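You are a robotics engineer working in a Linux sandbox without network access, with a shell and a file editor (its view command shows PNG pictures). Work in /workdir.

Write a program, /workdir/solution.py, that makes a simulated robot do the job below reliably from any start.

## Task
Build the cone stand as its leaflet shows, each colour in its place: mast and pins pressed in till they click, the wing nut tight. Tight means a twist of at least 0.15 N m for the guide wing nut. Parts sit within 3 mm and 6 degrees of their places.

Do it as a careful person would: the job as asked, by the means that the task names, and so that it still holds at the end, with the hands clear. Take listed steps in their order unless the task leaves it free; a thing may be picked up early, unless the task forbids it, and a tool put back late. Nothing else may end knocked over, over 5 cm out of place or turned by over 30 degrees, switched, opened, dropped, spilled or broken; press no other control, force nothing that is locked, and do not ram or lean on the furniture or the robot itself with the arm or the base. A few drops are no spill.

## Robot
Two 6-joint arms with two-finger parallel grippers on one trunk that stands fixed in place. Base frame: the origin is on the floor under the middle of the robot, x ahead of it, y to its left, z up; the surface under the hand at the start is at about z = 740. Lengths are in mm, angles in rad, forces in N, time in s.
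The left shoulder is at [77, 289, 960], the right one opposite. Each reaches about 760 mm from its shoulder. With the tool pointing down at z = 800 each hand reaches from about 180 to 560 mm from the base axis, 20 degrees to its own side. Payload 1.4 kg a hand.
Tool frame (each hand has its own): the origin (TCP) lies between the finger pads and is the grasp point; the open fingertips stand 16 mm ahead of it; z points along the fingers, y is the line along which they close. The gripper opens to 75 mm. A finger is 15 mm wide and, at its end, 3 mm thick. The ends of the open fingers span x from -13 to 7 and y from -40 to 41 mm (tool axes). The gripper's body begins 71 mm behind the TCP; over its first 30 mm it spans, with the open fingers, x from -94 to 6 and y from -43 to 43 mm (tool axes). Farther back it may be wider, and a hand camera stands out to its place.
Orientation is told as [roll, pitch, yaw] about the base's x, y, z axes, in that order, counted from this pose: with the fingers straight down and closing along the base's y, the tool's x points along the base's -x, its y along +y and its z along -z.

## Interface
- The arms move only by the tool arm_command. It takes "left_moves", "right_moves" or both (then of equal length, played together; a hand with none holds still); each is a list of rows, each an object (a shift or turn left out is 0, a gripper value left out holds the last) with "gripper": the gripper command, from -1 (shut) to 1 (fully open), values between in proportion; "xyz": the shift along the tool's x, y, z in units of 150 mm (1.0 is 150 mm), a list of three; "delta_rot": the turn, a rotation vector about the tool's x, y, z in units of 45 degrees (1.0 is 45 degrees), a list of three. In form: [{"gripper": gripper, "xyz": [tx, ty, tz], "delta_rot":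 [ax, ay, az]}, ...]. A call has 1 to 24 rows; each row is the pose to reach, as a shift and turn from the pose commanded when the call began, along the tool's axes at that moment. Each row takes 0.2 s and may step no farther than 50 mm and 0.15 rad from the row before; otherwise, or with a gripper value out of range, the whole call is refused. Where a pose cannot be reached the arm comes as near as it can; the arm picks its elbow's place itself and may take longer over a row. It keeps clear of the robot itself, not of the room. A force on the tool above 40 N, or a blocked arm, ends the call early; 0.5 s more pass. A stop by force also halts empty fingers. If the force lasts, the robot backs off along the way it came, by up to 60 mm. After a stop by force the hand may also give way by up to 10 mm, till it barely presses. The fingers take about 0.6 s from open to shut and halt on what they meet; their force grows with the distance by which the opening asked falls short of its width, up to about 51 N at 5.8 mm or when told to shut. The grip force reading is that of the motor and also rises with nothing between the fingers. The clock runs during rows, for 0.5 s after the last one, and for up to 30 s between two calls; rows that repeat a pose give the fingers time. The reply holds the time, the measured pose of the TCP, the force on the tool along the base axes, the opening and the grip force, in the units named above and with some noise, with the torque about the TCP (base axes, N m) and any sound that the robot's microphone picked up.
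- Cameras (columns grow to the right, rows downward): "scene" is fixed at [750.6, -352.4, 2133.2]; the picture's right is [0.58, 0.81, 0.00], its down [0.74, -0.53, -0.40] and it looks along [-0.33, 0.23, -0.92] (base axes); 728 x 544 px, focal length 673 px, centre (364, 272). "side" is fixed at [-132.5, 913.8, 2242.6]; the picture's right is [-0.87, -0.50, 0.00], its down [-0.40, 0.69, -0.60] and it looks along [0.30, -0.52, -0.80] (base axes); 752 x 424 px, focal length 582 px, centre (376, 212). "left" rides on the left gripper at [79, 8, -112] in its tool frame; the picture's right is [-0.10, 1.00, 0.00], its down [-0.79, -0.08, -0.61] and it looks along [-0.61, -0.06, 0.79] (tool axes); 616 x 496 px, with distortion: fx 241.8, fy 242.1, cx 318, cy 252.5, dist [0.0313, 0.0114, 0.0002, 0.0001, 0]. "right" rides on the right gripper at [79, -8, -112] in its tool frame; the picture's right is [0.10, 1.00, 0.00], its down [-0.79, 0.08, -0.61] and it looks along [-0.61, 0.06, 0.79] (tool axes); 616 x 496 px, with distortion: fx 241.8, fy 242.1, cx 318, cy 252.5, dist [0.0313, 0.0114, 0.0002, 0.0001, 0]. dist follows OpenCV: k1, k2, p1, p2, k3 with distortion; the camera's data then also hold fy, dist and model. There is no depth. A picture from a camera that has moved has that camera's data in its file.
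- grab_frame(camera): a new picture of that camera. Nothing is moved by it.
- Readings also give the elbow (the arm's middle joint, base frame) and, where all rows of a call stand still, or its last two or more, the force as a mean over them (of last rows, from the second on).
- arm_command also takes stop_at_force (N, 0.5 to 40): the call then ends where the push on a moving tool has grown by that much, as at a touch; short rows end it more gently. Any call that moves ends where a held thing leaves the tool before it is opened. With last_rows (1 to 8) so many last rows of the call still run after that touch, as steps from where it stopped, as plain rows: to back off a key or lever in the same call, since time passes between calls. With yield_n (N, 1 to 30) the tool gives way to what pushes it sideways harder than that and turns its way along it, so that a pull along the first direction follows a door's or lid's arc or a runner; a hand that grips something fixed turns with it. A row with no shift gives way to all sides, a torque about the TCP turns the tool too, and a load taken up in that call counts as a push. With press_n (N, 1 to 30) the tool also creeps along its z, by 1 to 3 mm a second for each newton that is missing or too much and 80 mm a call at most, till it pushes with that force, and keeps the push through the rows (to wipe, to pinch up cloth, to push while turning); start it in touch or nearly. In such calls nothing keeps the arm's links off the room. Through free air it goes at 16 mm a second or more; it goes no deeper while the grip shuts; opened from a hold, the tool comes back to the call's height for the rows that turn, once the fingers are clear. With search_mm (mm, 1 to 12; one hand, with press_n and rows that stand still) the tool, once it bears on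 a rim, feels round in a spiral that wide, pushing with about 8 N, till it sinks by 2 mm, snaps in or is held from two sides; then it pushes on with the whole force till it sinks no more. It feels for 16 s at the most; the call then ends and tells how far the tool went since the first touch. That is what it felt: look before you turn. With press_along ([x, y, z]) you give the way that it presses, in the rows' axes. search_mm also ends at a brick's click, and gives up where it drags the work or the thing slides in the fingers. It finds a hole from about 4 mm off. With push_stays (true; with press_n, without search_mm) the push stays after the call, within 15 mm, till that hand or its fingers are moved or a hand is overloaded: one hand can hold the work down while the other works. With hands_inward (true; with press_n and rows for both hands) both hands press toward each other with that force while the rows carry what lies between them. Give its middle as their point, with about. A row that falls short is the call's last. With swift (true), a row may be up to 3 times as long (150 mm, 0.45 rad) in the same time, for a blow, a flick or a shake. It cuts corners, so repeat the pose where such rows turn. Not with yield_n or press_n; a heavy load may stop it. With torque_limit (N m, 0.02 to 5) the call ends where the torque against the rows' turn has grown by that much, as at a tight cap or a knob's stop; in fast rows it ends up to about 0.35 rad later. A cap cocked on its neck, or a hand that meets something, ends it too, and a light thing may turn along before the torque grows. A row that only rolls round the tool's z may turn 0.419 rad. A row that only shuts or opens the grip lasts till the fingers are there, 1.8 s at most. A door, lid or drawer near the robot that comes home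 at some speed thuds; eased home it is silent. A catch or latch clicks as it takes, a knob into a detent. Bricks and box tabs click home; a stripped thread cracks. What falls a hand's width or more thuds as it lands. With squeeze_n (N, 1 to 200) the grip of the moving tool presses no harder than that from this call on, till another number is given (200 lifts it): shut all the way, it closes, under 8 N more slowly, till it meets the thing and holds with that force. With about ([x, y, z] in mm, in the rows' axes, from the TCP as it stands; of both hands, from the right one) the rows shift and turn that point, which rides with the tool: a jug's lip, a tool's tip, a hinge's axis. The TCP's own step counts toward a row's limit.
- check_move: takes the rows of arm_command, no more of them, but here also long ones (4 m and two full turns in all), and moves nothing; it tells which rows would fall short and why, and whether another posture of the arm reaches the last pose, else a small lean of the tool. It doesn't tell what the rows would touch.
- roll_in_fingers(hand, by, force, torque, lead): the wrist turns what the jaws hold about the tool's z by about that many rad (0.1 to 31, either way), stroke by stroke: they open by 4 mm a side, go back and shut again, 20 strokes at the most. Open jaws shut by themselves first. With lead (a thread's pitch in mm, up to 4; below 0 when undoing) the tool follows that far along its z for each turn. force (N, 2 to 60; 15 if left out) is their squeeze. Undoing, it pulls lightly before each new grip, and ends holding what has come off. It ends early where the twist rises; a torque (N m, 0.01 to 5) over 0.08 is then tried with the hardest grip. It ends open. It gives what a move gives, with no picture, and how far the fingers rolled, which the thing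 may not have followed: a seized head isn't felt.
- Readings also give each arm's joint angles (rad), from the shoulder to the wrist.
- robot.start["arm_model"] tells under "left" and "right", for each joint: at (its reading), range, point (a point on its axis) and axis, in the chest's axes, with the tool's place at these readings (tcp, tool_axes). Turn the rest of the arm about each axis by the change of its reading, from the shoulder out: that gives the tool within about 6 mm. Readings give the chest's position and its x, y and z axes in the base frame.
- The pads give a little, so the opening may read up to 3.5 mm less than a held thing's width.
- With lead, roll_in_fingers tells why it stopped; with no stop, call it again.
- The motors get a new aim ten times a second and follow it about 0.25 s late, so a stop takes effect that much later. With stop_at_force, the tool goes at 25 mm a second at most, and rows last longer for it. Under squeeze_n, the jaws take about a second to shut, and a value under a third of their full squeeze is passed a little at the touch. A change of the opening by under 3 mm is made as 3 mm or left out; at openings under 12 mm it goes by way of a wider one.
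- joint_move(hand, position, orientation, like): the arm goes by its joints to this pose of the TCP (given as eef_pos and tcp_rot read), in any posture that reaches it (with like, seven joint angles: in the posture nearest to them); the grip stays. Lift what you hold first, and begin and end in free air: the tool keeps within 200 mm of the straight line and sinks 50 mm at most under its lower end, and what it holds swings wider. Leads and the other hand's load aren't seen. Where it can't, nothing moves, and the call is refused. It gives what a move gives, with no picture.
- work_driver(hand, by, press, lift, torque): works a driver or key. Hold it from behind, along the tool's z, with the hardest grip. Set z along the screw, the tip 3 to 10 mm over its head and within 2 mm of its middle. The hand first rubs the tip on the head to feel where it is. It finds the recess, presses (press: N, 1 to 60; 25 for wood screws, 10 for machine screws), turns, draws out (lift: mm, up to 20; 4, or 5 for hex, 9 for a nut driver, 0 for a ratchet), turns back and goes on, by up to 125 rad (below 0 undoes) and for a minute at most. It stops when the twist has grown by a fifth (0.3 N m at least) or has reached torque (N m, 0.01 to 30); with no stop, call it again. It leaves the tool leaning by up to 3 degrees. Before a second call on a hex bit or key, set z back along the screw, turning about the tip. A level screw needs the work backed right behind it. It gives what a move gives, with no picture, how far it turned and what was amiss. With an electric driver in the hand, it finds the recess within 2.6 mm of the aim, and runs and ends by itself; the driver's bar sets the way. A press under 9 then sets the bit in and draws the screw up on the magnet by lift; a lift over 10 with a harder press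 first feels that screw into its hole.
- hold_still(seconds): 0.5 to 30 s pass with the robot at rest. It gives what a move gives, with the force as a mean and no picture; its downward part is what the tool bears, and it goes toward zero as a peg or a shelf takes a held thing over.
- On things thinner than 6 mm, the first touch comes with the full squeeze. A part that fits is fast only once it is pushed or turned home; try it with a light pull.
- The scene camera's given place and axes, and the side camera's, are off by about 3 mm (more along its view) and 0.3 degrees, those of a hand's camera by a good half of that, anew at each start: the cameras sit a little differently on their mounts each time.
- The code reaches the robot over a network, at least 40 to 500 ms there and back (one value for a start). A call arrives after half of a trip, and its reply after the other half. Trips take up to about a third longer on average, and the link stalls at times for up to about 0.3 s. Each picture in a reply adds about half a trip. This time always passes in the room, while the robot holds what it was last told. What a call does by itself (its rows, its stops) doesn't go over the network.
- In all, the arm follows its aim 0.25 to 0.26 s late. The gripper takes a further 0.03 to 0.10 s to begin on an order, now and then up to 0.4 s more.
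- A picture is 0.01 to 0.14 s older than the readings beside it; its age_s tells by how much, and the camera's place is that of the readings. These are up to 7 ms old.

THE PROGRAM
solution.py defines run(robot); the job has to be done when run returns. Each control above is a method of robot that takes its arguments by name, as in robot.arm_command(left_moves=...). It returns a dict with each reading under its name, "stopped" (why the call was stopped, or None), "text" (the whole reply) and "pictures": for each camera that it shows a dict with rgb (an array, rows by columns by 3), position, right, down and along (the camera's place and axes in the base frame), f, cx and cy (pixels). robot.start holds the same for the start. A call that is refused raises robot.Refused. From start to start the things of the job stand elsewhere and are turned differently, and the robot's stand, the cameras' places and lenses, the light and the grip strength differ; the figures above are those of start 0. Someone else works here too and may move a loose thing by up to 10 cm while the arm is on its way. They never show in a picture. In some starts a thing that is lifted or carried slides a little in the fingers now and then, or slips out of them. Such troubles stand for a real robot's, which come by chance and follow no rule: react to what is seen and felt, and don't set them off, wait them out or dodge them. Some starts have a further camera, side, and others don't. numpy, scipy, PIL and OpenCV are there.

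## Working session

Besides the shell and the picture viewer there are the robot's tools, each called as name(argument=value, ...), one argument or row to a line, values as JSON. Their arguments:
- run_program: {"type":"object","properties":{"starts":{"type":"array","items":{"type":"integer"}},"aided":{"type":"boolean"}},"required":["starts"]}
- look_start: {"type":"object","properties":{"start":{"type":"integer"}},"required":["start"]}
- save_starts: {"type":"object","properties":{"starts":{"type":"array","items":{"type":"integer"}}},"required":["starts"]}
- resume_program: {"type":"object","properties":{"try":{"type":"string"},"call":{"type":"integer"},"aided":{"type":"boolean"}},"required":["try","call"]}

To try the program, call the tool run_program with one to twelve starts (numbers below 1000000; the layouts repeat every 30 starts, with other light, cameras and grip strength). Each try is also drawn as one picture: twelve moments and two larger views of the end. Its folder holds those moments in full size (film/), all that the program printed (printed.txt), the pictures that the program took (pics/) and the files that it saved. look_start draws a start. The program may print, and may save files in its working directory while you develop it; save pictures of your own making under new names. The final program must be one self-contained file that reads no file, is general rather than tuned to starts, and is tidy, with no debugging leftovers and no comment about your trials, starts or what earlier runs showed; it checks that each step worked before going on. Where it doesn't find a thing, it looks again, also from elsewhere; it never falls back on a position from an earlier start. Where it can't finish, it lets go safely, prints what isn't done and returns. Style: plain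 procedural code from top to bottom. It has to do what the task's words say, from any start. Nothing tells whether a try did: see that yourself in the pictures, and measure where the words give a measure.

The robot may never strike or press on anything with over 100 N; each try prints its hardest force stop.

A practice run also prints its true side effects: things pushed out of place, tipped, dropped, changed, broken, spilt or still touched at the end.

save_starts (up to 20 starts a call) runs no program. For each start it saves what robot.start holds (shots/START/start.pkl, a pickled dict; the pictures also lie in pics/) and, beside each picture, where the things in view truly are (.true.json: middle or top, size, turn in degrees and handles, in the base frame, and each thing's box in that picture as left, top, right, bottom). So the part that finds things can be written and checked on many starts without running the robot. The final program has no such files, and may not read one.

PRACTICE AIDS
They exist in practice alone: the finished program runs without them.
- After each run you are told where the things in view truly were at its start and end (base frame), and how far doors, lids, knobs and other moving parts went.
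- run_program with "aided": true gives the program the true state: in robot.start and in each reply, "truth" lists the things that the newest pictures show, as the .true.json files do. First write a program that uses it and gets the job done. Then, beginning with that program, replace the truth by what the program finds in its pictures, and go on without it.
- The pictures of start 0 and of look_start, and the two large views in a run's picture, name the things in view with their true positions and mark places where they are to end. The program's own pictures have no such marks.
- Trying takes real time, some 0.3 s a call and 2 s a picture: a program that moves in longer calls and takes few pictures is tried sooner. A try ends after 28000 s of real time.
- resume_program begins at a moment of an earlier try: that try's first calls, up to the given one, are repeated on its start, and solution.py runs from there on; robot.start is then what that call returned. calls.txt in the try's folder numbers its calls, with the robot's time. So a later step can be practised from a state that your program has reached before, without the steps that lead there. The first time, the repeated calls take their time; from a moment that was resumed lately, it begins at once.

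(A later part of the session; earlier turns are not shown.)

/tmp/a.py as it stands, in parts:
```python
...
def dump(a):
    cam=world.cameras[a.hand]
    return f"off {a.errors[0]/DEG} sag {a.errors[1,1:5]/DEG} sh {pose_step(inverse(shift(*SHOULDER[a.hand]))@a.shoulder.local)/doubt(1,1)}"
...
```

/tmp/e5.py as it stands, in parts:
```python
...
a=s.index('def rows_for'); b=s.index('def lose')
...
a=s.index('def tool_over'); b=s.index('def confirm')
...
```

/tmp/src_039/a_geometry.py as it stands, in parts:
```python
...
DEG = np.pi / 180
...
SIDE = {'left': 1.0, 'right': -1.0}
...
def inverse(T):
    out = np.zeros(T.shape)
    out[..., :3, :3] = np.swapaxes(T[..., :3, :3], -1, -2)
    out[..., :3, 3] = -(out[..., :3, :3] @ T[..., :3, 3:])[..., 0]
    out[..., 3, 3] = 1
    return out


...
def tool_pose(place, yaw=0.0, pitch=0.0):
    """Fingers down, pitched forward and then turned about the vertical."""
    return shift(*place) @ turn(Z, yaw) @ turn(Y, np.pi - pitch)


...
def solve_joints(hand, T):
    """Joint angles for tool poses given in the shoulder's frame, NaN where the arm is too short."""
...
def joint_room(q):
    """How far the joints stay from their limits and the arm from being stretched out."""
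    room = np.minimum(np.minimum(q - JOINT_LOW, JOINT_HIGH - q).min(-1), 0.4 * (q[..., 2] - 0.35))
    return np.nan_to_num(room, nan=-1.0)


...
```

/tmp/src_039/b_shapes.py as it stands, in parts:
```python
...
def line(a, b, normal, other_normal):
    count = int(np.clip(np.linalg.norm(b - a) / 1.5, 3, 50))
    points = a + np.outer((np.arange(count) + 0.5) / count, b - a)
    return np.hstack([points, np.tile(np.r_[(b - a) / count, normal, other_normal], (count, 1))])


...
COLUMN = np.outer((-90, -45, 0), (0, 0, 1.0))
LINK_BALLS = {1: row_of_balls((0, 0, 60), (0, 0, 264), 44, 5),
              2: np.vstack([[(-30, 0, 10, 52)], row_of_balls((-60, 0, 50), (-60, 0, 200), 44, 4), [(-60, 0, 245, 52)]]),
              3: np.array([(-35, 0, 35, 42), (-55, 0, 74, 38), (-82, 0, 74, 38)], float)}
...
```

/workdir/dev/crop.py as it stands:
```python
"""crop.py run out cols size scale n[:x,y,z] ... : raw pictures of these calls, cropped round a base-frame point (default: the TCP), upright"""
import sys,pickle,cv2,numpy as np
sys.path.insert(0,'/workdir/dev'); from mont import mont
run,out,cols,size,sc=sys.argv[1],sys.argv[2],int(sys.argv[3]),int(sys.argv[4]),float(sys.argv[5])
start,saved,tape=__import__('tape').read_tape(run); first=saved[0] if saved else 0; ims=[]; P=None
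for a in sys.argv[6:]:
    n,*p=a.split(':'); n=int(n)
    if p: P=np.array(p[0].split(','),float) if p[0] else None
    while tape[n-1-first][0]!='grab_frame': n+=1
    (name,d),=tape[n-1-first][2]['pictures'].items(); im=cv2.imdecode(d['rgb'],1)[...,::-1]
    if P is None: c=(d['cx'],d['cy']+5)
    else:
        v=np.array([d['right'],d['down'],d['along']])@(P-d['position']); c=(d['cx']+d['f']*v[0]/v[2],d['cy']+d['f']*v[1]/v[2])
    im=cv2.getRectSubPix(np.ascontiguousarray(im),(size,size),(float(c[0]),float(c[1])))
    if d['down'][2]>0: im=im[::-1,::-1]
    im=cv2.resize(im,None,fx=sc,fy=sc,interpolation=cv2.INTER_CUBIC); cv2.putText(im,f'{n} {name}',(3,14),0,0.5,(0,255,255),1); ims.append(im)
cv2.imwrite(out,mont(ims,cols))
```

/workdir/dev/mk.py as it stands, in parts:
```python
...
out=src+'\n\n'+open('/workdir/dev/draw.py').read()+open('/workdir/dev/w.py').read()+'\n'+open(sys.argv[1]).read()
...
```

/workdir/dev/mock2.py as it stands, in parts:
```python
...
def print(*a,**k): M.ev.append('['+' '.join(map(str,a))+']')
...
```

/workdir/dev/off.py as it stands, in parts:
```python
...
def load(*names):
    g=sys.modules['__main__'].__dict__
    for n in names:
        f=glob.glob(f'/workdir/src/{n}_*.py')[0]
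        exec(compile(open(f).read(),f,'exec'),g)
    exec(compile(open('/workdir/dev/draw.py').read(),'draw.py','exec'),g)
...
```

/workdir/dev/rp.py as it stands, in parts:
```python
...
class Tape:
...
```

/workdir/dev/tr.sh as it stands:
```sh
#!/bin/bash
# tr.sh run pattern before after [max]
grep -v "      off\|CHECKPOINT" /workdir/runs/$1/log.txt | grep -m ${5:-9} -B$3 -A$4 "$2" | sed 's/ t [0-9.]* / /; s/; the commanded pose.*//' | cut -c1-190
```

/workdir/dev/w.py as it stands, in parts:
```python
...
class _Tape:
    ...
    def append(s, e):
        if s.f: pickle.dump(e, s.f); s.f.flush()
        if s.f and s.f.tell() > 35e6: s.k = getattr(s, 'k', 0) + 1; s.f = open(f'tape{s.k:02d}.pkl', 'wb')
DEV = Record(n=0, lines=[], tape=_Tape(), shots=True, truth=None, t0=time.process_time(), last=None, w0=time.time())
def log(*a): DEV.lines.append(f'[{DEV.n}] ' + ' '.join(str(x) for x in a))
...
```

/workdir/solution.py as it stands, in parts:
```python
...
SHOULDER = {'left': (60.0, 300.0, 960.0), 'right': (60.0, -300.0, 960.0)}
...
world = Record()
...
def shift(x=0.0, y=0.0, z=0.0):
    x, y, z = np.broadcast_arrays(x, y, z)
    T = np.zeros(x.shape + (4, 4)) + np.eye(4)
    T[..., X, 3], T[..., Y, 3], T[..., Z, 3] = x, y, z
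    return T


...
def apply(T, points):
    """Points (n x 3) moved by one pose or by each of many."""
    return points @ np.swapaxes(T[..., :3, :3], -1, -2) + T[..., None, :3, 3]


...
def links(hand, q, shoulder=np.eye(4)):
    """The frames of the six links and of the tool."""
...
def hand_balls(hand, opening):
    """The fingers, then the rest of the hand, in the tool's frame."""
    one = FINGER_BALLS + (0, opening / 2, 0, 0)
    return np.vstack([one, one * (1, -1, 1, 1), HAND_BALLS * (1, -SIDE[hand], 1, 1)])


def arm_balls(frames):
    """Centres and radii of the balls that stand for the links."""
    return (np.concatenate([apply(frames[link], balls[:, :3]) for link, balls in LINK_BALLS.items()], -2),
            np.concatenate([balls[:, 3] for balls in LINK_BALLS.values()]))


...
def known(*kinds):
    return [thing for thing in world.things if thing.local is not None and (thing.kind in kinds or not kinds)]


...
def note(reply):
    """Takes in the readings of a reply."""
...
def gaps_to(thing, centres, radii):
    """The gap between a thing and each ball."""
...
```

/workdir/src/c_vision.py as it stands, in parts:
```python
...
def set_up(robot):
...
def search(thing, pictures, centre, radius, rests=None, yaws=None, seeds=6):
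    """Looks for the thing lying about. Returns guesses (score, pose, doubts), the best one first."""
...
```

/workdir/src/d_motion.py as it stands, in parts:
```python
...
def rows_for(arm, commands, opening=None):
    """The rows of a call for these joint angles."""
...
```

View /tmp/c.png

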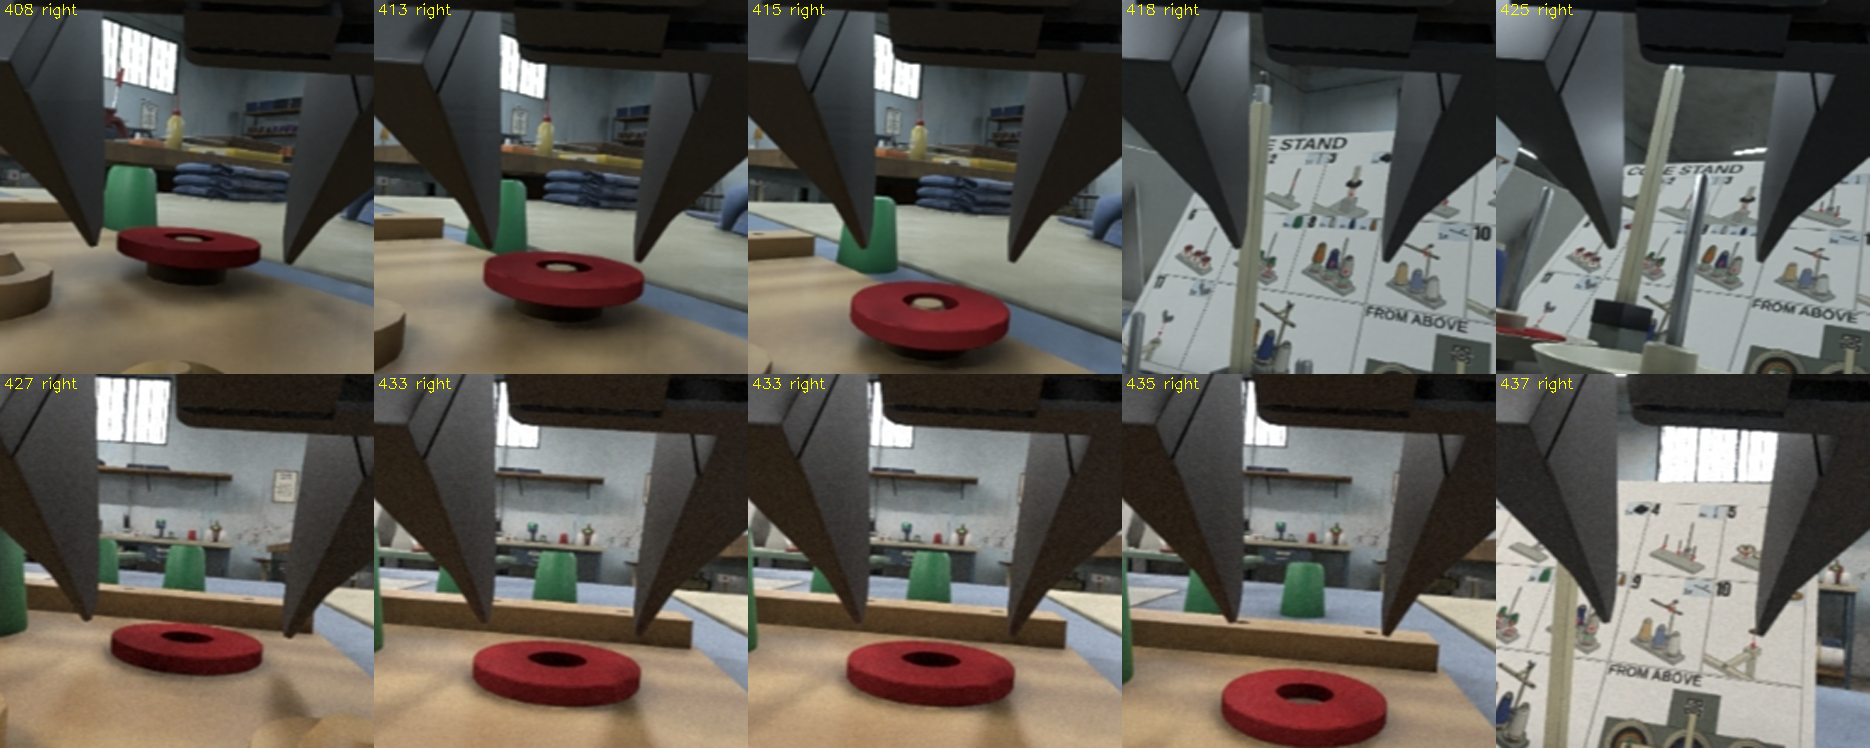

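```bash
cd /workdir; for r in runs/03[3-9]_*; do awk -v r=${r#runs/} '/STEP pad/{f=1} /STEP holder/{f=0} /STEP gold/{f=0} /STEP guide/{f=0} f&&/PLAN pad/{printf "\n%s %s %s g%s | ", r,$1,$4,$5; n=0} f&&/\] off /{s=$0; sub(/.*off /,"",s); sub(/\].*/,"]",s); printf "%s ",s} f&&g==1{s=$0; sub(/.* w /,"",s); printf "> %s ", substr(s,1,18); g=0} f&&/squeeze_n/{s=$0; sub(/.* w /,"",s); printf "w %s ", substr(s,1,18); g=1} f&&/in hand/{s=$0; sub(/.*in hand /,"",s); sub(/\].*/,"]",s); if(n++%3==0) printf "%s ", s} f&&/TROUBLE/{printf "TROUBLE"} f&&/CONFIRM/{printf "C %s %s ",$4,$5} END{print ""}' $r/log.txt; done | grep -v "^$\|^TROUBLE" | sed 's/_start/:/; s/  */ /g' | cut -c1-200
```

```text
033:0 [117] right g10 | [-0.3 -1. -0.6] w 46.8 13.3 > 45.0 6.5 [-2. -0.1 5.9] [-2.7 0.1 7.2] C 0.47/98 0.86 C 0.45/126 0.48 C 0.42/118 -0.23 TROUBLE[-0.3 -0. 0.3] w 4.7 50.9 > 4.7 50.8 [ 5.3 -0.1 6.4]
033:0 [238] right g10 | [-0.2 -0.4 0.6] w 47.8 3.4 > 43.4 7.9 [-4.2 -0.1 6.1] [-6.5 0.2 15.9] C 0.86/96 0.98 C 0.79/102 0.94 C 0.42/133 0.65 TROUBLE
033:2 [90] left g16 | [-0.4 -1.1 0.2] w 41.4 14.0 > 67.3 0.1 TROUBLE[-1.4 0.2 0.3] w 4.8 52.7 > 4.8 53.3 [1.4 0. 0.3] C 0.80/139 0.25 [ 0.3 -0. -0.4] w 16.3 26.4 > 16.3 25.8 [ 1.1 0. -0.5] C 0.78/113 
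033:2 [166] right g17 | [-0.2 0.4 0.1] w 42.5 13.1 > 67.0 0.0 TROUBLE
033:3 [90] right g11 | [ 0.9 -0. 0.5] w 49.1 7.3 > 42.5 10.1 [-1.9 -0.2 9.4] [-4.6 0.1 14.5] TROUBLE
034:2 [128] right g17 | [-0.6 0.1 0.3] w 50.7 2.2 > 51.1 2.5 [ 1.2 -0. -1.8] [ 1.7 -0.2 -2.2] C 0.65/61 -0.00 C 0.83/95 0.70 [ 0.9 -0.5 0.2] w 5.2 53.4 > 5.2 53.7 [-0.3 0.1 0.4] C 0.81/137 0.26 [ 0.3 
034:2 [229] right g17 | [ 0. -0. 0.6] w 50.7 2.9 stopped i > 50.7 3.1 [-0.7 0. -0.2] [-0.5 -0. -0.5] C 0.55/49 -0.02 
034:25 [86] left g16 | [ 0.5 -0.2 0.2] w 50.3 2.7 stopped i > 50.3 2.9 [ 1. 0.1 -0.1] [ 0.6 0.1 -0.2] C 0.60/83 0.21 [-0.9 0.6 0.9] w 4.7 50.0 > 4.7 50.5 [ 3.7 -0.3 -4.2] TROUBLE[-0.1 -0.2 -1.5] w 4.7
034:25 [247] left g15 | [ 1.2 0.6 -1.1] w 50.7 2.4 > 50.7 2.5 stopped i [-0.3 -0.1 1. ] [-0.5 0.1 1.3] C 0.62/87 0.17 
034:3 [82] right g11 | [ 1.2 -0.4 0.4] w 49.5 2.2 stopped i > 49.5 2.5 [-1.6 0.1 -0. ] [-2.1 0.2 0.6] C 0.88/97 0.78 [-0.4 -0.6 -1.4] w 4.7 54.4 > 4.7 54.0 [0. 0.1 1.6] C 0.86/137 0.71 [-0.4 -0.7 0.6]
034:3 [167] right g7 | [0.7 0.4 0.6] w 49.9 2.8 stopped i > 49.9 3.1 [-0.7 -0. -0.2] [-1.3 0.1 1. ] C 0.80/97 0.97 
036:62 [361] right g15 | [-0.9 0. 0.3] w 49.6 3.6 stopped i > 49.9 3.9 [ 2.6 -0.1 -0.8] [ 2.3 -0.1 -0.3] C 0.89/84 0.46 
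036:62 [393] right g16 | [ 0.4 -0.4 0.4] w 49.6 3.6 stopped i > 49.9 4.3 [ 1.5 0. -1.2] [ 1.5 -0.1 -1. ] C 0.64/84 0.37 
036:62 [422] right g17 | [ 0.7 0.1 -1.6] w 50.2 0.3 > 50.5 2.6 [-1.4 0. -0. ] [-1. -0. -0.5] C 0.70/40 0.06 
036:67 [318] left g15 | [ 0.5 -0.6 -0.8] w 49.8 4.8 stopped i > 49.8 4.3 [-0.5 -0.1 0.8] [-0.6 -0. 1.2] C 0.65/89 0.48 
036:67 [345] right g13 | [ 0. 0.3 -0.5] w 49.8 3.8 stopped i > 50.2 5.2 [2.2 0. 0.3] [1.7 0. 0.8] C 0.87/95 0.72 
036:67 [373] right g14 | [ 0.1 -0.4 0. ] w 49.8 4.9 stopped i > 49.8 3.8 [ 0.4 -0.1 -0.1] [0.3 0. 0.2] C 0.87/105 0.55 
036:69 [340] left g16 | [-0.9 -0.2 0.2] w 49.9 3.6 stopped i > 49.9 4.1 [-3.6 -0. -0.2] 
036:69 [365] left g16 | [-0.4 0.3 0.4] w 51.1 1.1 stopped i > 50.2 4.3 stopped i [ 1. 0. -0.] [ 0.9 0.1 -0. ] C 0.57/87 0.22 
036:69 [394] right g16 | [-1.1 1.2 1. ] w 49.3 2.8 > 49.3 3.1 [ 4.2 -0. 2.7] [3.8 0. 3.3] TROUBLE[1.6 0.3 4.1] C 0.89/83 0.23 
036:69 [550] right g17 | [ 1. -0.2 -0.1] w 49.9 3.9 stopped i > 49.9 3.5 [-1.6 -0. -1.2] [-1.6 -0.1 -1.3] C 0.72/60 0.11 
039:101 [360] left g14 | [ 0.9 -0.8 0.4] w 50.2 2.7 head pan, > 50.2 2.8 head pan, [ 0.4 -0. -1.1] [-0.1 -0. -0.4] C 0.85/93 0.53 
039:101 [390] right g16 | [0.3 0.8 0.6] w 50.4 2.2 head pan, > 50.4 1.7 head pan, [-1.1 -0. -0.8] [-1.4 -0.1 -0.9] C 0.86/90 0.35 
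039:101 [420] left g15 | [ 0.8 0.4 -1. ] w 49.8 4.3 head pan, > 49.8 3.3 head pan, [-0.7 0. 1. ] [-0.9 0.2 1.4] C 0.81/29 -0.95 C 0.81/98 0.98 
039:102 [378] right g16 | [-0.1 -0.4 -0.4] w 50.7 1.6 stopped i > 50.4 1.6 [-0.5 -0. 0.3] [-0.6 -0. 0.4] C 0.67/86 0.25 
039:102 [410] right g17 | [ 0.6 0.5 -0.1] w 49.8 3.4 stopped i > 50.7 1.9 [ 1. 0. -0.8] [ 1. 0. -1.] C 0.62/60 -0.00 
039:102 [437] right g16 | [ 0.4 0.1 -0.5] w 50.1 3.5 stopped i > 50.1 3.4 [-0.1 -0.1 -1. ] [-0.5 -0.2 -0.9] C 0.59/90 0.12 
039:105 [429] right g14 | [ 0.2 -0.3 0.2] w 49.6 2.4 stopped i > 49.7 2.7 [ 2.4 0. -0.8] [ 2.2 -0. -0.4] C 0.88/93 0.68 
039:105 [458] right g15 | [ 0.1 -0.3 0.9] w 43.0 12.7 stopped > 67.4 0.0 TROUBLE
039:105 [473] right g15 | [-0.4 1. 0.2] w 49.4 2.6 stopped i > 49.6 2.2 [-0.9 0.1 -1.3] [-1.1 0. -0.9] C 0.89/83 0.58 
039:105 [503] right g16 | [-0.9 -0.8 0.3] w 49.9 2.6 stopped i > 49.9 2.8 [ 0.3 -0. -1.1] [ 0.2 -0.1 -0.9] C 0.61/85 0.41 
039:106 [314] left g15 | [-0. -0.9 0.2] w 49.6 2.8 stopped i > 49.6 2.9 [ 2.1 -0.1 -0.9] [ 1.9 0.1 -0.3] C 0.86/85 0.49 
039:106 [342] left g17 | [-0.6 0.4 0.3] w 49.9 1.4 > 49.8 1.6 [ 0. -0. -0.7] [ 0.3 0.1 -1.2] C 0.69/60 -0.12 
039:106 [382] right g11 | [-0.9 -0.1 -0.4] w 49.8 1.7 > 49.8 1.9 [1. 0.1 0.5] [0.6 0. 0.9] C 0.89/97 0.66 
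039:109 [340] left g15 | [-0.9 0.1 0.3] w 50.9 3.4 stopped i > 50.7 2.6 [ 2.2 0. -0.5] [ 2. 0. -0.1] C 0.85/116 0.44 
039:109 [364] right g12 | [-0.6 -0.2 0.6] w 50.2 0.1 stopped i > 50.5 2.6 stopped i [-3.5 0. 0.3] TROUBLE
039:109 [394] right g12 | [ 0.4 -0.3 0.1] w 50.7 3.1 stopped i > 50.7 2.7 [ 0.5 -0. -0.3] [ 0.1 -0.1 0.2] C 0.87/111 0.65 
039:109 [422] right g16 | [-0.9 -0.5 2. ] w 50.7 0.4 stopped i > 50.5 0.1 [19.6 -0.3 6.1] [27.8 -0.6 14. ] C 0.00/0 -0.95 C 0.40/102 -0.95 C 0.00/0 -0.96 TROUBLE
039:109 [481] right g16 | [ 0.5 -0.8 1.1] w 49.2 3.4 stopped i > 49.2 3.3 [ 4.9 -0.1 3.1] [ 4.6 -0.2 3.6] C 0.61/85 0.55 
039:111 [350] left g15 | [ 0.4 -0.2 -0.6] w 49.6 3.1 stopped i > 49.6 2.8 [-0.2 0. -0.3] [-0.5 -0. 0.3] C 0.84/113 0.40 
039:111 [379] left g16 | [-0.9 0.1 0.4] w 50.5 2.3 stopped i > 50.5 2.2 [ 1.2 -0. -0.6] [ 1.1 0.1 -0.5] C 0.63/85 0.34 
039:111 [406] left g16 | [0.3 0.1 1.2] w 50.4 1.2 stopped i > 50.5 2.5 [-1. 0. -1.8] [-1.2 0.1 -1.9] C 0.58/90 0.20 
039:114 [363] right g15 | [ 0.7 -0.3 0.3] w 49.6 2.3 stopped i > 49.6 2.9 [-0.3 -0. -1.1] [-0.5 0. -0.6] C 0.85/109 0.40 
039:114 [394] right g17 | [0.4 0.1 0.2] w 49.0 2.3 stopped i > 49.0 2.4 [-1.2 0. -1.1] [-1.2 -0. -1.1] C 0.62/60 -0.08 
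039:114 [423] right g16 | [ 0.1 -0.4 0.3] w 50.7 2.1 > 50.7 2.0 [ 0.8 0. -0.4] [ 0.6 -0.1 -0.2] C 0.57/85 0.31 
039:117 [341] left g16 | [3.1 0.7 0.5] w 50.5 1.3 stopped i > 50.5 1.6 [-4. -0.1 -1.1] 
039:117 [368] left g16 | [ 0.4 -0.7 0.2] w 49.6 1.9 stopped i > 49.6 1.6 [4.1 0.1 3.9] [3.8 0. 4.2] C 0.62/88 0.20 
039:117 [405] right g17 | [-1.1 0.7 0.7] w 50.8 2.0 > 50.8 1.9 [ 0.5 -0. -1.2] [ 0.5 -0.1 -1.6] C 0.78/60 -0.12 
039:117 [437] right g14 | [-1.1 -0.1 0.2] w 49.6 2.2 stopped i > 49.6 2.6 [ 0.8 -0. -0.3] [ 0.4 -0.1 0.3] C 0.88/90 0.59 
039:99 [341] left g16 | [-0.3 -0.1 0.5] w 49.7 2.7 stopped i > 49.7 3.4 [ 0.2 -0. -0.5] [ 0.2 -0. -0.4] C 0.64/85 0.21 
039:99 [369] left g16 | [-0.3 0.5 1.3] w 50.0 1.7 stopped i > 50.8 3.1 [ 0.3 0. -1.5] [ 0.3 0.1 -1.5] C 0.62/85 0.21 
039:99 [402] right g16 | [-0.7 -0.2 0.3] w 50.8 0.3 stopped i > 50.4 0.0 [13.3 -0.7 5.4] [25.8 -0.6 10.5] C 0.57/39 -0.95 
```

```bash
cd /workdir; cat > /tmp/q.py <<'E'
import re,glob,collections,numpy as np
D=collections.defaultdict(list); Q=collections.defaultdict(list); F=[]
for f in sorted(glob.glob('runs/03[69]_*/log.txt')):
    L=open(f).read().split('\n'); kind=None; hold=False
    for i,l in enumerate(L):
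        m=re.search(r'CONFIRM (\w+) ([\d.]+)/(\d+) ([-\d.]+)',l)
        if m and float(m[2])>0.53 and int(m[3])>20: D[m[1]].append(float(m[4]))
        m=re.search(r'PLAN (\w+)',l)
        if m: kind=m[1]
        if '] moved' in l:
            ms=re.findall(kind[:4]+r':([\d.]+)/(\d+)',L[i-1])
            if ms: q,a=max(ms,key=lambda m:int(m[1])); Q[kind].append((float(q),int(a),f[14:-8]+l.split()[0]))
            else: Q[kind].append((0,0,f[14:-8]+l.split()[0]))
        m=re.search(r' w (49|50|51)\.\d ([\d.]+)',l)
        if m and kind=='pad' and 'squeeze' not in l: F.append((float(m[2]),f[14:-8]+l.split()[0]))
for k,v in D.items(): print(k,len(v),np.round(sorted(v)[:6],2))
for k,v in Q.items(): print(k,len(v),sorted(v)[:5])
print([x for x in sorted(F) if x[0]<1.2 and not x[1].startswith(('99[4','109[43','109[44'))],len(F))
E
python3 /tmp/q.py
```

```text
mast 16 [-0.32 -0.    0.02  0.13  0.16  0.16]
collar 13 [-0.65 -0.38  0.16  0.17  0.29  0.29]
pin 39 [0.19 0.33 0.34 0.38 0.4  0.4 ]
dish 38 [-0.23 -0.18  0.32  0.56  0.66  0.74]
pad 37 [-0.95 -0.95 -0.12 -0.12 -0.08 -0.  ]
holder 36 [0.44 0.48 0.5  0.51 0.54 0.56]
gold 11 [0.4  0.44 0.48 0.59 0.63 0.63]
blue 18 [0.17 0.33 0.35 0.4  0.41 0.44]
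white 12 [0.4  0.41 0.47 0.49 0.5  0.57]
guide 10 [0.   0.43 0.44 0.47 0.5  0.52]
washer 9 [-0.37 -0.18  0.22  0.28  0.37  0.4 ]
mast 48 [(0.2, 136, '94[187]'), (0.44, 171, '94[149]'), (0.48, 96, '94[277]'), (0.48, 108, '94[275]'), (0.55, 88, '94[324]')]
collar 35 [(0.15, 86, '103[63]'), (0.46, 86, '103[61]'), (0.56, 83, '119[69]'), (0.69, 96, '101[63]'), (0.71, 78, '82[62]')]
pin 79 [(0.34, 144, '102[130]'), (0.77, 139, '119[153]'), (0.79, 145, '119[155]'), (0.8, 139, '119[220]'), (0.82, 139, '99[107]')]
dish 77 [(0.06, 122, '62[318]'), (0.77, 122, '101[253]'), (0.77, 125, '105[369]'), (0.78, 128, '111[251]'), (0.79, 119, '67[217]')]
pad 82 [(0.71, 60, '106[347]'), (0.81, 130, '67[322]'), (0.82, 129, '67[320]'), (0.83, 129, '106[320]'), (0.83, 133, '111[354]')]
holder 73 [(0.2, 147, '69[582]'), (0.46, 118, '106[457]'), (0.57, 99, '67[467]'), (0.73, 103, '67[465]'), (0.77, 113, '67[436]')]
gold 24 [(0.66, 164, '62[547]'), (0.66, 271, '101[559]'), (0.68, 265, '106[517]'), (0.68, 267, '114[551]'), (0.69, 270, '105[639]')]
blue 36 [(0, 0, '105[748]'), (0.51, 248, '101[589]'), (0.56, 250, '105[745]'), (0.62, 246, '99[682]'), (0.63, 249, '101[591]')]
white 26 [(0.35, 266, '105[779]'), (0.58, 262, '101[630]'), (0.59, 250, '117[660]'), (0.61, 265, '106[599]'), (0.63, 256, '114[627]')]
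guide 33 [(0.13, 353, '117[694]'), (0.42, 227, '114[661]'), (0.46, 327, '69[793]'), (0.47, 326, '69[791]'), (0.54, 269, '105[864]')]
washer 24 [(0.76, 32, '106[669]'), (0.76, 36, '106[667]'), (0.76, 36, '106[690]'), (0.76, 38, '106[692]'), (0.78, 31, '62[671]')]
nut 34 [(0, 0, '105[1251]'), (0, 0, '105[1253]'), (0, 0, '109[1036]'), (0, 0, '109[1038]'), (0, 0, '114[948]')]
[(0.6, '117[360]'), (0.7, '117[359]'), (0.8, '117[357]'), (0.9, '117[432]'), (1.0, '106[366]'), (1.1, '102[397]'), (1.1, '102[431]'), (1.1, '117[429]'), (1.1, '117[433]')] 640
```

```bash
cd /workdir; dev/tr.sh 039_start99 "nut was missed" 24 22 | cut -c1-150; python3 dev/crop.py /workdir/runs/039_start101 /tmp/c2.png 5 100 3.7 784:212,-358,747 788 792 782 782
```

```text
[874]     r 20  [256.8, -253.1, 818.1] F [-0.8, 1.5, 2.0] M [0.05, -0.03, -0.02] w 54.9 0.1
[875]   fit right base:0.75/12 boar:0.89/144 rack:0.62/170 pad:0.59/4
[875]   home nut 0.68 gain 0.13 [ 0.13 -0.03  0.56 -9.62 -1.77 -5.81]
[875]   fit right nut:0.68/110
[875] PLAN nut left 6 3.0 [ 240.6 -283.7  762. ] [150.9  48.3  60.3]
[876]     r 15  [316.1, -398.4, 1148.6] F [0.4, 0.6, -3.0] M [-0.03, -0.05, 0.08] w 54.9 0.2
[877]     l 18  [393.4, 498.1, 1163.0] F [-1.2, 0.0, 0.2] M [-0.11, 0.08, -0.08] w 47.2 0.0
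[878]     l 18  [488.1, 28.4, 1028.6] F [-2.0, 2.7, 1.7] M [0.07, 0.09, 0.05] w 47.2 0.0
[879]     l 18  [243.9, -241.2, 783.2] F [-0.2, -0.6, 1.9] M [0.04, 0.05, 0.01] w 47.2 0.1
[880]   fit left nut:0.75/85
[880] moved [-0.7  0.5 -0.4] [-0.2 -1.3  0.1] [0.26 0.4  0.43 1.6  0.76 0.95]
[881]     l 4  [243.1, -244.0, 780.5] F [-2.0, 4.0, 2.7] M [0.02, 0.05, -0.05] w 47.2 0.2 left hand out of reach, approached as far as the arm can: ro
[882]   fit left nut:0.71/93
[882] moved [-0.6  0.5 -0.2] [-0.2 -2.5 -0. ] [0.24 0.34 0.43 1.34 0.72 0.68]
[883]     l 5  [243.0, -244.0, 780.6] F [-1.0, 4.6, 2.2] M [0.04, 0.08, -0.03] w 47.2 0.0 left hand out of reach, approached as far as the arm can: ro
[884]     l 9  [243.0, -244.0, 780.6] F [-1.2, 4.0, 3.1] M [0.02, 0.09, -0.05] w 47.2 0.0 left hand out of reach, approached as far as the arm can: ro
[885]     l 9  [243.0, -244.0, 780.6] F [-1.4, 4.2, 2.9] M [0.05, 0.04, -0.05] w 47.2 0.1 left hand out of reach, approached as far as the arm can: ro
[886]     l 9  [243.0, -244.0, 780.6] F [-1.4, 4.2, 2.8] M [0.0, 0.05, -0.05] w 47.2 0.1 left hand out of reach, approached as far as the arm can: row
[887]     l 9  [243.0, -244.0, 780.6] F [-1.5, 3.2, 2.4] M [0.02, 0.1, -0.02] w 47.2 0.0 left hand out of reach, approached as far as the arm can: row
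[888]     l 15  [243.0, -244.0, 780.6] F [-0.8, 3.8, 1.7] M [-0.04, 0.05, -0.05] w 47.2 0.1 left hand out of reach, approached as far as the arm can: 
[888] off [ -0.2   2.6 -38.7] [-0.3  2.2  0.2]
[889]     l 1 {'squeeze_n': 30} [243.6, -244.4, 777.6] F [-0.9, 1.2, 1.5] M [0.04, 0.02, 0.0] w 0.0 0.2
[890]     l 1  [244.2, -243.9, 777.5] F [-0.2, 2.3, 1.2] M [0.06, 0.11, -0.03] w 46.5 0.1
[891]     l 7  [241.9, -207.4, 796.3] F [1.0, -5.0, -1.1] M [0.05, 0.07, 0.03] w 46.5 0.1
[891] TROUBLE the nut was missed by the fingers
[892]   fit scene 
[892] HUNT nut
[893]     l 18  [466.8, -46.2, 1029.8] F [1.6, -1.4, -0.4] M [-0.04, -0.06, 0.01] w 46.5 0.1
[894]     l 18  [437.6, 445.5, 1105.0] F [4.2, 1.4, 3.1] M [0.0, -0.01, -0.05] w 46.5 0.0
[895]     l 18  [103.8, 551.2, 1133.9] F [1.2, 1.5, -0.5] M [0.11, 0.02, -0.01] w 46.5 0.1
[896]     r 11  [101.8, -572.8, 1150.9] F [-0.5, -0.8, 1.3] M [-0.05, 0.04, 0.09] w 54.9 0.1
[897]   fit scene 
[898]     r 15  [274.4, -363.1, 799.3] F [-0.4, -0.6, 1.6] M [-0.02, 0.03, 0.06] w 54.9 0.0
[899]   fit right 
[899]   fit right nut:0.80/100
[900]     r 8  [260.8, -306.5, 857.6] F [3.1, -0.6, 0.4] M [0.06, 0.06, 0.0] w 54.9 0.1
[901]   fit right base:0.83/48 boar:0.85/219 rack:0.00/8 dish:0.90/26 whit:0.72/32 pad:0.19/13
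[901]   home nut 0.70 gain 0.17 [-1.22 -0.19 -0.65  7.24 -2.76 -4.11]
[901]   fit right nut:0.75/77
[901] TROUBLE no way to take the nut to its place
[902]   fit scene nut:0.82/38
[902] TROUBLE no way to take the nut to its place
[903]   fit scene nut:0.82/39
[903] TROUBLE no way to take the nut to its place
[904]   fit scene nut:0.82/40
[904] TROUBLE no way to take the nut to its place
[905]   fit scene nut:0.82/40
```

```bash
cd /workdir; grep -m1 "^\[881\]" runs/039_start99/log.txt | cut -c100-500; grep -ho "out of reach.*" runs/03[3-9]_*/log.txt | sed 's/[0-9.]\+/N/g' | cut -c1-200 | sort | uniq -c | sort -rn | head -8; grep -c "robot's body" runs/0[23]*/log.txt | grep -v ":0"
```

```text
left hand out of reach, approached as far as the arm can: row 1 (row 1: the arm would meet the robot's body; short by 6.0 mm and 0.017 rad)
     10 out of reach, approached as far as the arm can: row N (row N: the arm would meet the robot's body; short by N mm and N rad)
runs/039_start105/log.txt:3
runs/039_start99/log.txt:7
```

View /tmp/c2.png

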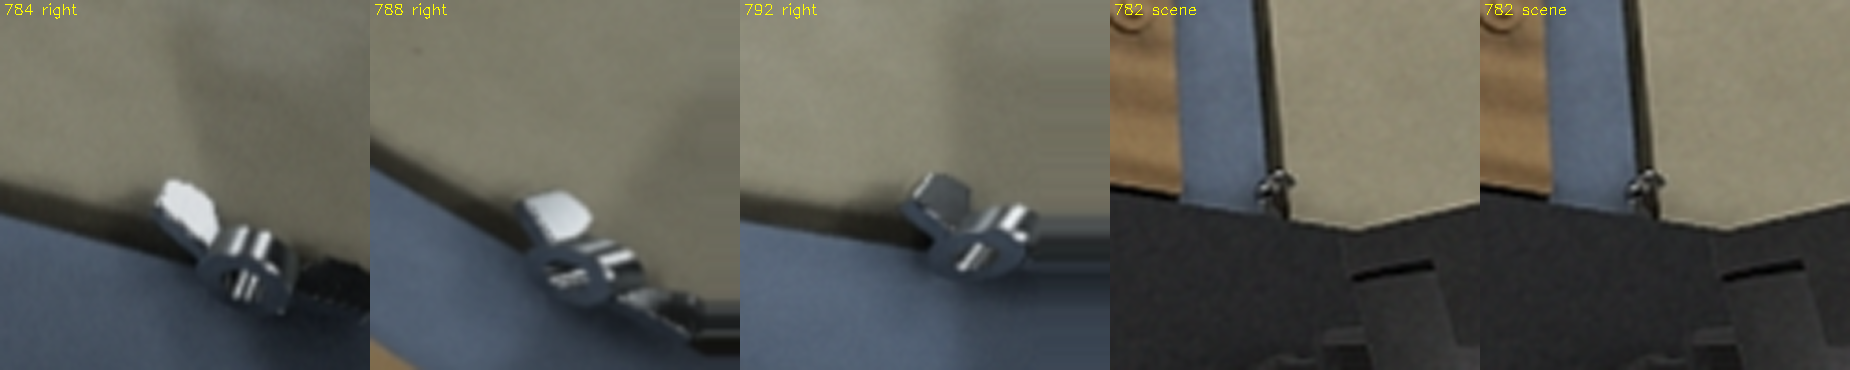

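```bash
cd /workdir; grep "robot's body" runs/039_start105/log.txt | sed 's/F \[.*out of reach//' | cut -c1-220; grep -l check_move dev/*.py runs/*/solution.py; ls runs/039_start99/ck_08* runs/039_start105/ck_1*; cat > /tmp/q.py <<'E'
import sys; sys.path.insert(0,'/workdir/dev'); import rp
ck0('/workdir/runs/039_start99/ck_0891.bin')
for run,hand in (('99','left'),('105',None)):
  t=Tape('/workdir/runs/039_start'+run)
  for n,(name,k,rep) in enumerate(t.tape,1):
    if not isinstance(rep,str) and "robot's body" in rep['text']:
        hand='left' if 'left_moves' in k else 'right'; arm=world.arms[hand]; note(rep)
        fr=links(hand,arm.q,shift(*SHOULDER[hand])); balls=hand_balls(hand,arm.opening)
        c=apply(fr[6],balls[:,:3]); g=gaps_to(*known('trunk'),c,balls[:,3]); c2,r2=arm_balls(fr); g2=gaps_to(*known('trunk'),c2,r2)
        print(run,n,hand,arm.q,'hand',g.min().round(),balls[g.argmin()],c[g.argmin()],'links',g2.min().round(),g2.argmin(),c2[g2.argmin()], 'wrist',fr[5][:3,3])
E
OMP_NUM_THREADS=1 python3 /tmp/q.py | sed -n '1p;8,10p'
```

```text
[568]     r 16  t 888.5 [240.3, -287.7, 835.0] , approached as far as the arm can: row 15 (row 15: the arm would meet the robot's body; short by 4.0 mm and 0.017 rad)
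[569]     r 2  t 889.4 [239.0, -288.1, 834.7] , approached as far as the arm can: row 1 (row 1: the arm would meet the robot's body; short by 4.0 mm and 0.017 rad)
[570]     r 2  t 890.3 [238.8, -288.4, 834.7] , approached as far as the arm can: row 1 (row 1: the arm would meet the robot's body; short by 5.0 mm and 0.017 rad)
runs/039_start105/ck_1017.bin
runs/039_start105/ck_1023.bin
runs/039_start105/ck_1034.bin
runs/039_start105/ck_1052.bin
runs/039_start105/ck_1060.bin
runs/039_start105/ck_1095.bin
runs/039_start105/ck_1103.bin
runs/039_start105/ck_1111.bin
runs/039_start105/ck_1115.bin
runs/039_start105/ck_1245.bin
runs/039_start105/ck_1270.bin
runs/039_start105/ck_1281.bin
runs/039_start105/ck_1285.bin
runs/039_start105/ck_1286.bin
runs/039_start99/ck_0804.bin
runs/039_start99/ck_0820.bin
runs/039_start99/ck_0834.bin
runs/039_start99/ck_0891.bin
99 881 left [ 1.23  0.87  1.69 -0.33  1.39 -0.53] hand 8.0 [-82. -30. -75.  14.] [ 182.37 -230.07  877.28] links 51.0 10 [195.05 -83.69 959.  ] wrist [ 214.43 -138.75  913.51]
105 568 right [ 0.08 -0.06  2.49  0.65  1.59  0.02] hand 65.0 [ -6.  30. -75.  14.] [ 239.33 -256.13  909.59] links 120.0 0 [  76.08 -298.65 1019.88] wrist [ 272.94 -282.08 1003.8 ]
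105 569 right [ 0.08 -0.07  2.5   0.65  1.6   0.02] hand 64.0 [ -6.  30. -75.  14.] [ 238.22 -256.37  909.22] links 120.0 0 [  75.83 -298.68 1019.86] wrist [ 271.66 -282.34 1003.5 ]
105 570 right [ 0.08 -0.07  2.5   0.65  1.6   0.02] hand 64.0 [ -6.  30. -75.  14.] [ 238.05 -256.67  909.22] links 120.0 0 [  75.78 -298.71 1019.86] wrist [ 271.46 -282.67 1003.5 ]
```

```bash
cd /workdir; cat dev/mk.py; cat > dev/x41.py <<'E'
def body(robot):
    set_up(robot); DEV.cap=3000; out=[]; R=world.random
    for hand in ('right','left'):
        arm=world.arms[hand]; S=shift(*SHOULDER[hand]); count=0
        while count<(420 if hand=='right' else 200):
            y=R.uniform(-470,330) if R.random()<0.5 else R.uniform(-420,-200)
            goal=tool_pose((R.uniform(170,300),-SIDE[hand]*y,R.uniform(750,850)),R.uniform(-3.14,3.14),R.uniform(-30,65)*DEG)
            tools=shift(x=np.arange(92,-1,-4.))@goal
            q=solve_joints(hand,inverse(S)@tools)
            if joint_room(q).min()<0.03: continue
            balls=hand_balls(hand,47); c=apply(tools,balls[:,:3]); fr=links(hand,q,S)
            tg=gaps_to(*known('trunk'),c,balls[:,3]).min(1)
            own=np.concatenate([apply(fr[0],COLUMN),apply(fr[1],LINK_BALLS[1][:,:3])],1)
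            og=(np.linalg.norm(c[:,:,None]-own[:,None],axis=3).min(2)-balls[:,3]).min(1)-62
            if tg[0]<25 or og[0]<40 or (tg[-1]>5 and og[-1]>25): continue
            count+=1
            try: rep=robot.check_move(**{hand+'_moves':rows_for(arm,q)})
            except robot.Refused as e: rep={'text':'REFUSED '+str(e)}
            out.append((hand,q,rep['text'] if isinstance(rep,dict) else rep))
    pickle.dump(out,open('guard.pkl','wb')); print(out[0][2]); print(out[1][2])
E
python3 dev/mk.py dev/x41.py
```

```text
"""mk.py experiment.py [checkpoint.bin] -> solution.py"""
import sys,glob,base64,re
src=''.join(open(f).read() for f in sorted(glob.glob('/workdir/src/[a-z]_*.py')))
src=src.replace('\ndef run(robot)','\ndef real_run(robot)')
out=src+'\n\n'+open('/workdir/dev/draw.py').read()+open('/workdir/dev/w.py').read()+'\n'+open(sys.argv[1]).read()
saved=None
if len(sys.argv)>2: saved=(int(re.search(r'ck_(\d+)',sys.argv[2]).group(1)),base64.b64encode(open(sys.argv[2],'rb').read()).decode())
out+=f'\nSAVED={saved!r}\n'+"def run(robot): dev_main(robot, body, SAVED) if robot.start['t']>1 or 'gather' not in globals() else dev_main(robot, gather)\n"
open('/workdir/solution.py','w').write(out); compile(out,'s','exec')
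```

run_program(
  starts=[99],
)

```text
start 99: the program ran to its end; ended at 181 s after 620 calls; force stops 0; side effects: none; picture: runs/041_start99/film.png
truly, at the start (base frame, mm): stand base middle [489.0, 21.0, 762.0], turned -89.0 degrees; cone dish middle [281.0, 222.0, 748.0], turned -71.0 degrees; felt pad middle [365.0, -213.0, 760.0], turned -180.0 degrees; cone holder middle [433.0, -266.0, 773.0], turned 4.0 degrees; topstitch cone middle [427.0, 369.0, 798.0], turned 20.0 degrees; cone dish middle [402.0, 245.0, 748.0], turned -176.0 degrees; felt pad middle [365.0, -285.0, 760.0], turned -180.0 degrees; cone holder middle [639.0, -295.0, 765.0], turned -51.0 degrees; topstitch cone middle [622.0, 358.0, 798.0], turned -36.0 degrees; cone dish middle [517.0, 250.0, 748.0], turned 169.0 degrees; felt pad middle [365.0, -357.0, 760.0], turned -180.0 degrees; cone holder middle [505.0, -421.0, 765.0], turned -14.0 degrees; topstitch cone middle [274.0, 337.0, 798.0], turned -129.0 degrees; mast collar middle [310.0, -173.0, 752.0], turned 179.0 degrees; thread guide middle [344.0, -1.0, 754.0], turned 96.0 degrees; brass washer middle [285.0, -285.0, 758.0], turned -180.0 degrees
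truly, at the end (base frame, mm): stand base middle [489.0, 21.0, 762.0], turned -89.0 degrees; cone dish middle [281.0, 222.0, 748.0], turned -71.0 degrees; felt pad middle [365.0, -213.0, 760.0], turned -180.0 degrees; cone holder middle [433.0, -266.0, 773.0], turned 4.0 degrees; topstitch cone middle [427.0, 369.0, 798.0], turned 20.0 degrees; cone dish middle [402.0, 245.0, 748.0], turned -176.0 degrees; felt pad middle [365.0, -285.0, 760.0], turned -180.0 degrees; cone holder middle [639.0, -295.0, 765.0], turned -51.0 degrees; topstitch cone middle [622.0, 358.0, 798.0], turned -36.0 degrees; cone dish middle [517.0, 250.0, 748.0], turned 169.0 degrees; felt pad middle [365.0, -357.0, 760.0], turned -180.0 degrees; cone holder middle [505.0, -421.0, 765.0], turned -14.0 degrees; topstitch cone middle [274.0, 337.0, 798.0], turned -129.0 degrees; mast collar middle [310.0, -173.0, 752.0], turned 179.0 degrees; thread guide middle [344.0, -1.0, 754.0], turned 96.0 degrees; brass washer middle [285.0, -285.0, 758.0], turned -180.0 degrees
right hand would fall short: row 19, 20, 21, 22, 23, 24 (row 19: the arm would meet the robot's body; short by 6.0 mm and 0.0 rad; no clear posture reaches the last pose from here; it does with the tool turned by [0.105, 0.227, -0.087] rad about the base axes)
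every row is in reach
```

```bash
cd /workdir; cat > /tmp/q.py <<'E'
import sys; sys.path.insert(0,'/workdir/dev'); import rp, collections
ck0('/workdir/runs/039_start99/ck_0891.bin')
D=pickle.load(open('/workdir/runs/041_start99/guard.pkl','rb'))
print(collections.Counter(re.sub(r'\d+','',re.search(r'\((row.*?);',t)[1]) if '(' in t else t[:30] for h,q,t in D))
rows=[]
for hand,q,t in D:
    m=re.search(r'short: row (\d+).*?short by ([\d.]+)',t); S=shift(*SHOULDER[hand])
    fr=links(hand,q,S); T=fr[6][-1]
    if m:
        if int(m[1])==1: continue
        T=shift(x=float(m[2]))@fr[6][int(m[1])-1]
    fr=links(hand,solve_joints(hand,inverse(S)@T),S); balls=hand_balls(hand,75); c=apply(T,balls[:,:3])
    g=gaps_to(*known('trunk'),c,balls[:,3]); c2,r2=arm_balls(fr); g2=gaps_to(*known('trunk'),c2,r2)
    own=np.concatenate([apply(fr[0],COLUMN),apply(fr[1],LINK_BALLS[1][:,:3])])
    og=np.linalg.norm(c[:,None]-own,axis=2).min(1)-balls[:,3]-62
    rows.append((bool(m),g.min(),og.min(),g2.min(),*balls[g.argmin(),:3],*balls[og.argmin(),:3],*c[g.argmin()]))
rows=np.array(rows); print(len(rows),rows[:,0].sum())
im=np.full((700,900,3),255,np.uint8)
for v in range(-40,101,10): cv2.line(im,(300+6*v,0),(300+6*v,700),(200,200,200) if v else 0); cv2.putText(im,str(v),(300+6*v,690),0,.4,0); cv2.line(im,(0,500-4*v),(900,500-4*v),(200,200,200) if v else 0); cv2.putText(im,str(v),(0,500-4*v),0,.4,0)
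for r in rows:
    cv2.putText(im,'c' if r[4]>20 else 'f' if r[6]>-60 else 'b' if r[6]>-80 else 'w',(int(300+6*min(r[1],95))-3,int(500-4*min(r[2],118+np.random.rand()*5))+3),0,.45,(0,0,255) if r[0] else (0,140,0))
cv2.imwrite('/tmp/a.png',im)
E
OMP_NUM_THREADS=1 python3 /tmp/q.py
```

```text
Counter({"row : the arm would meet the robot's body": 507, 'every row is in reach': 101, 'row : the arm would meet the other arm': 12})
608 507.0
```

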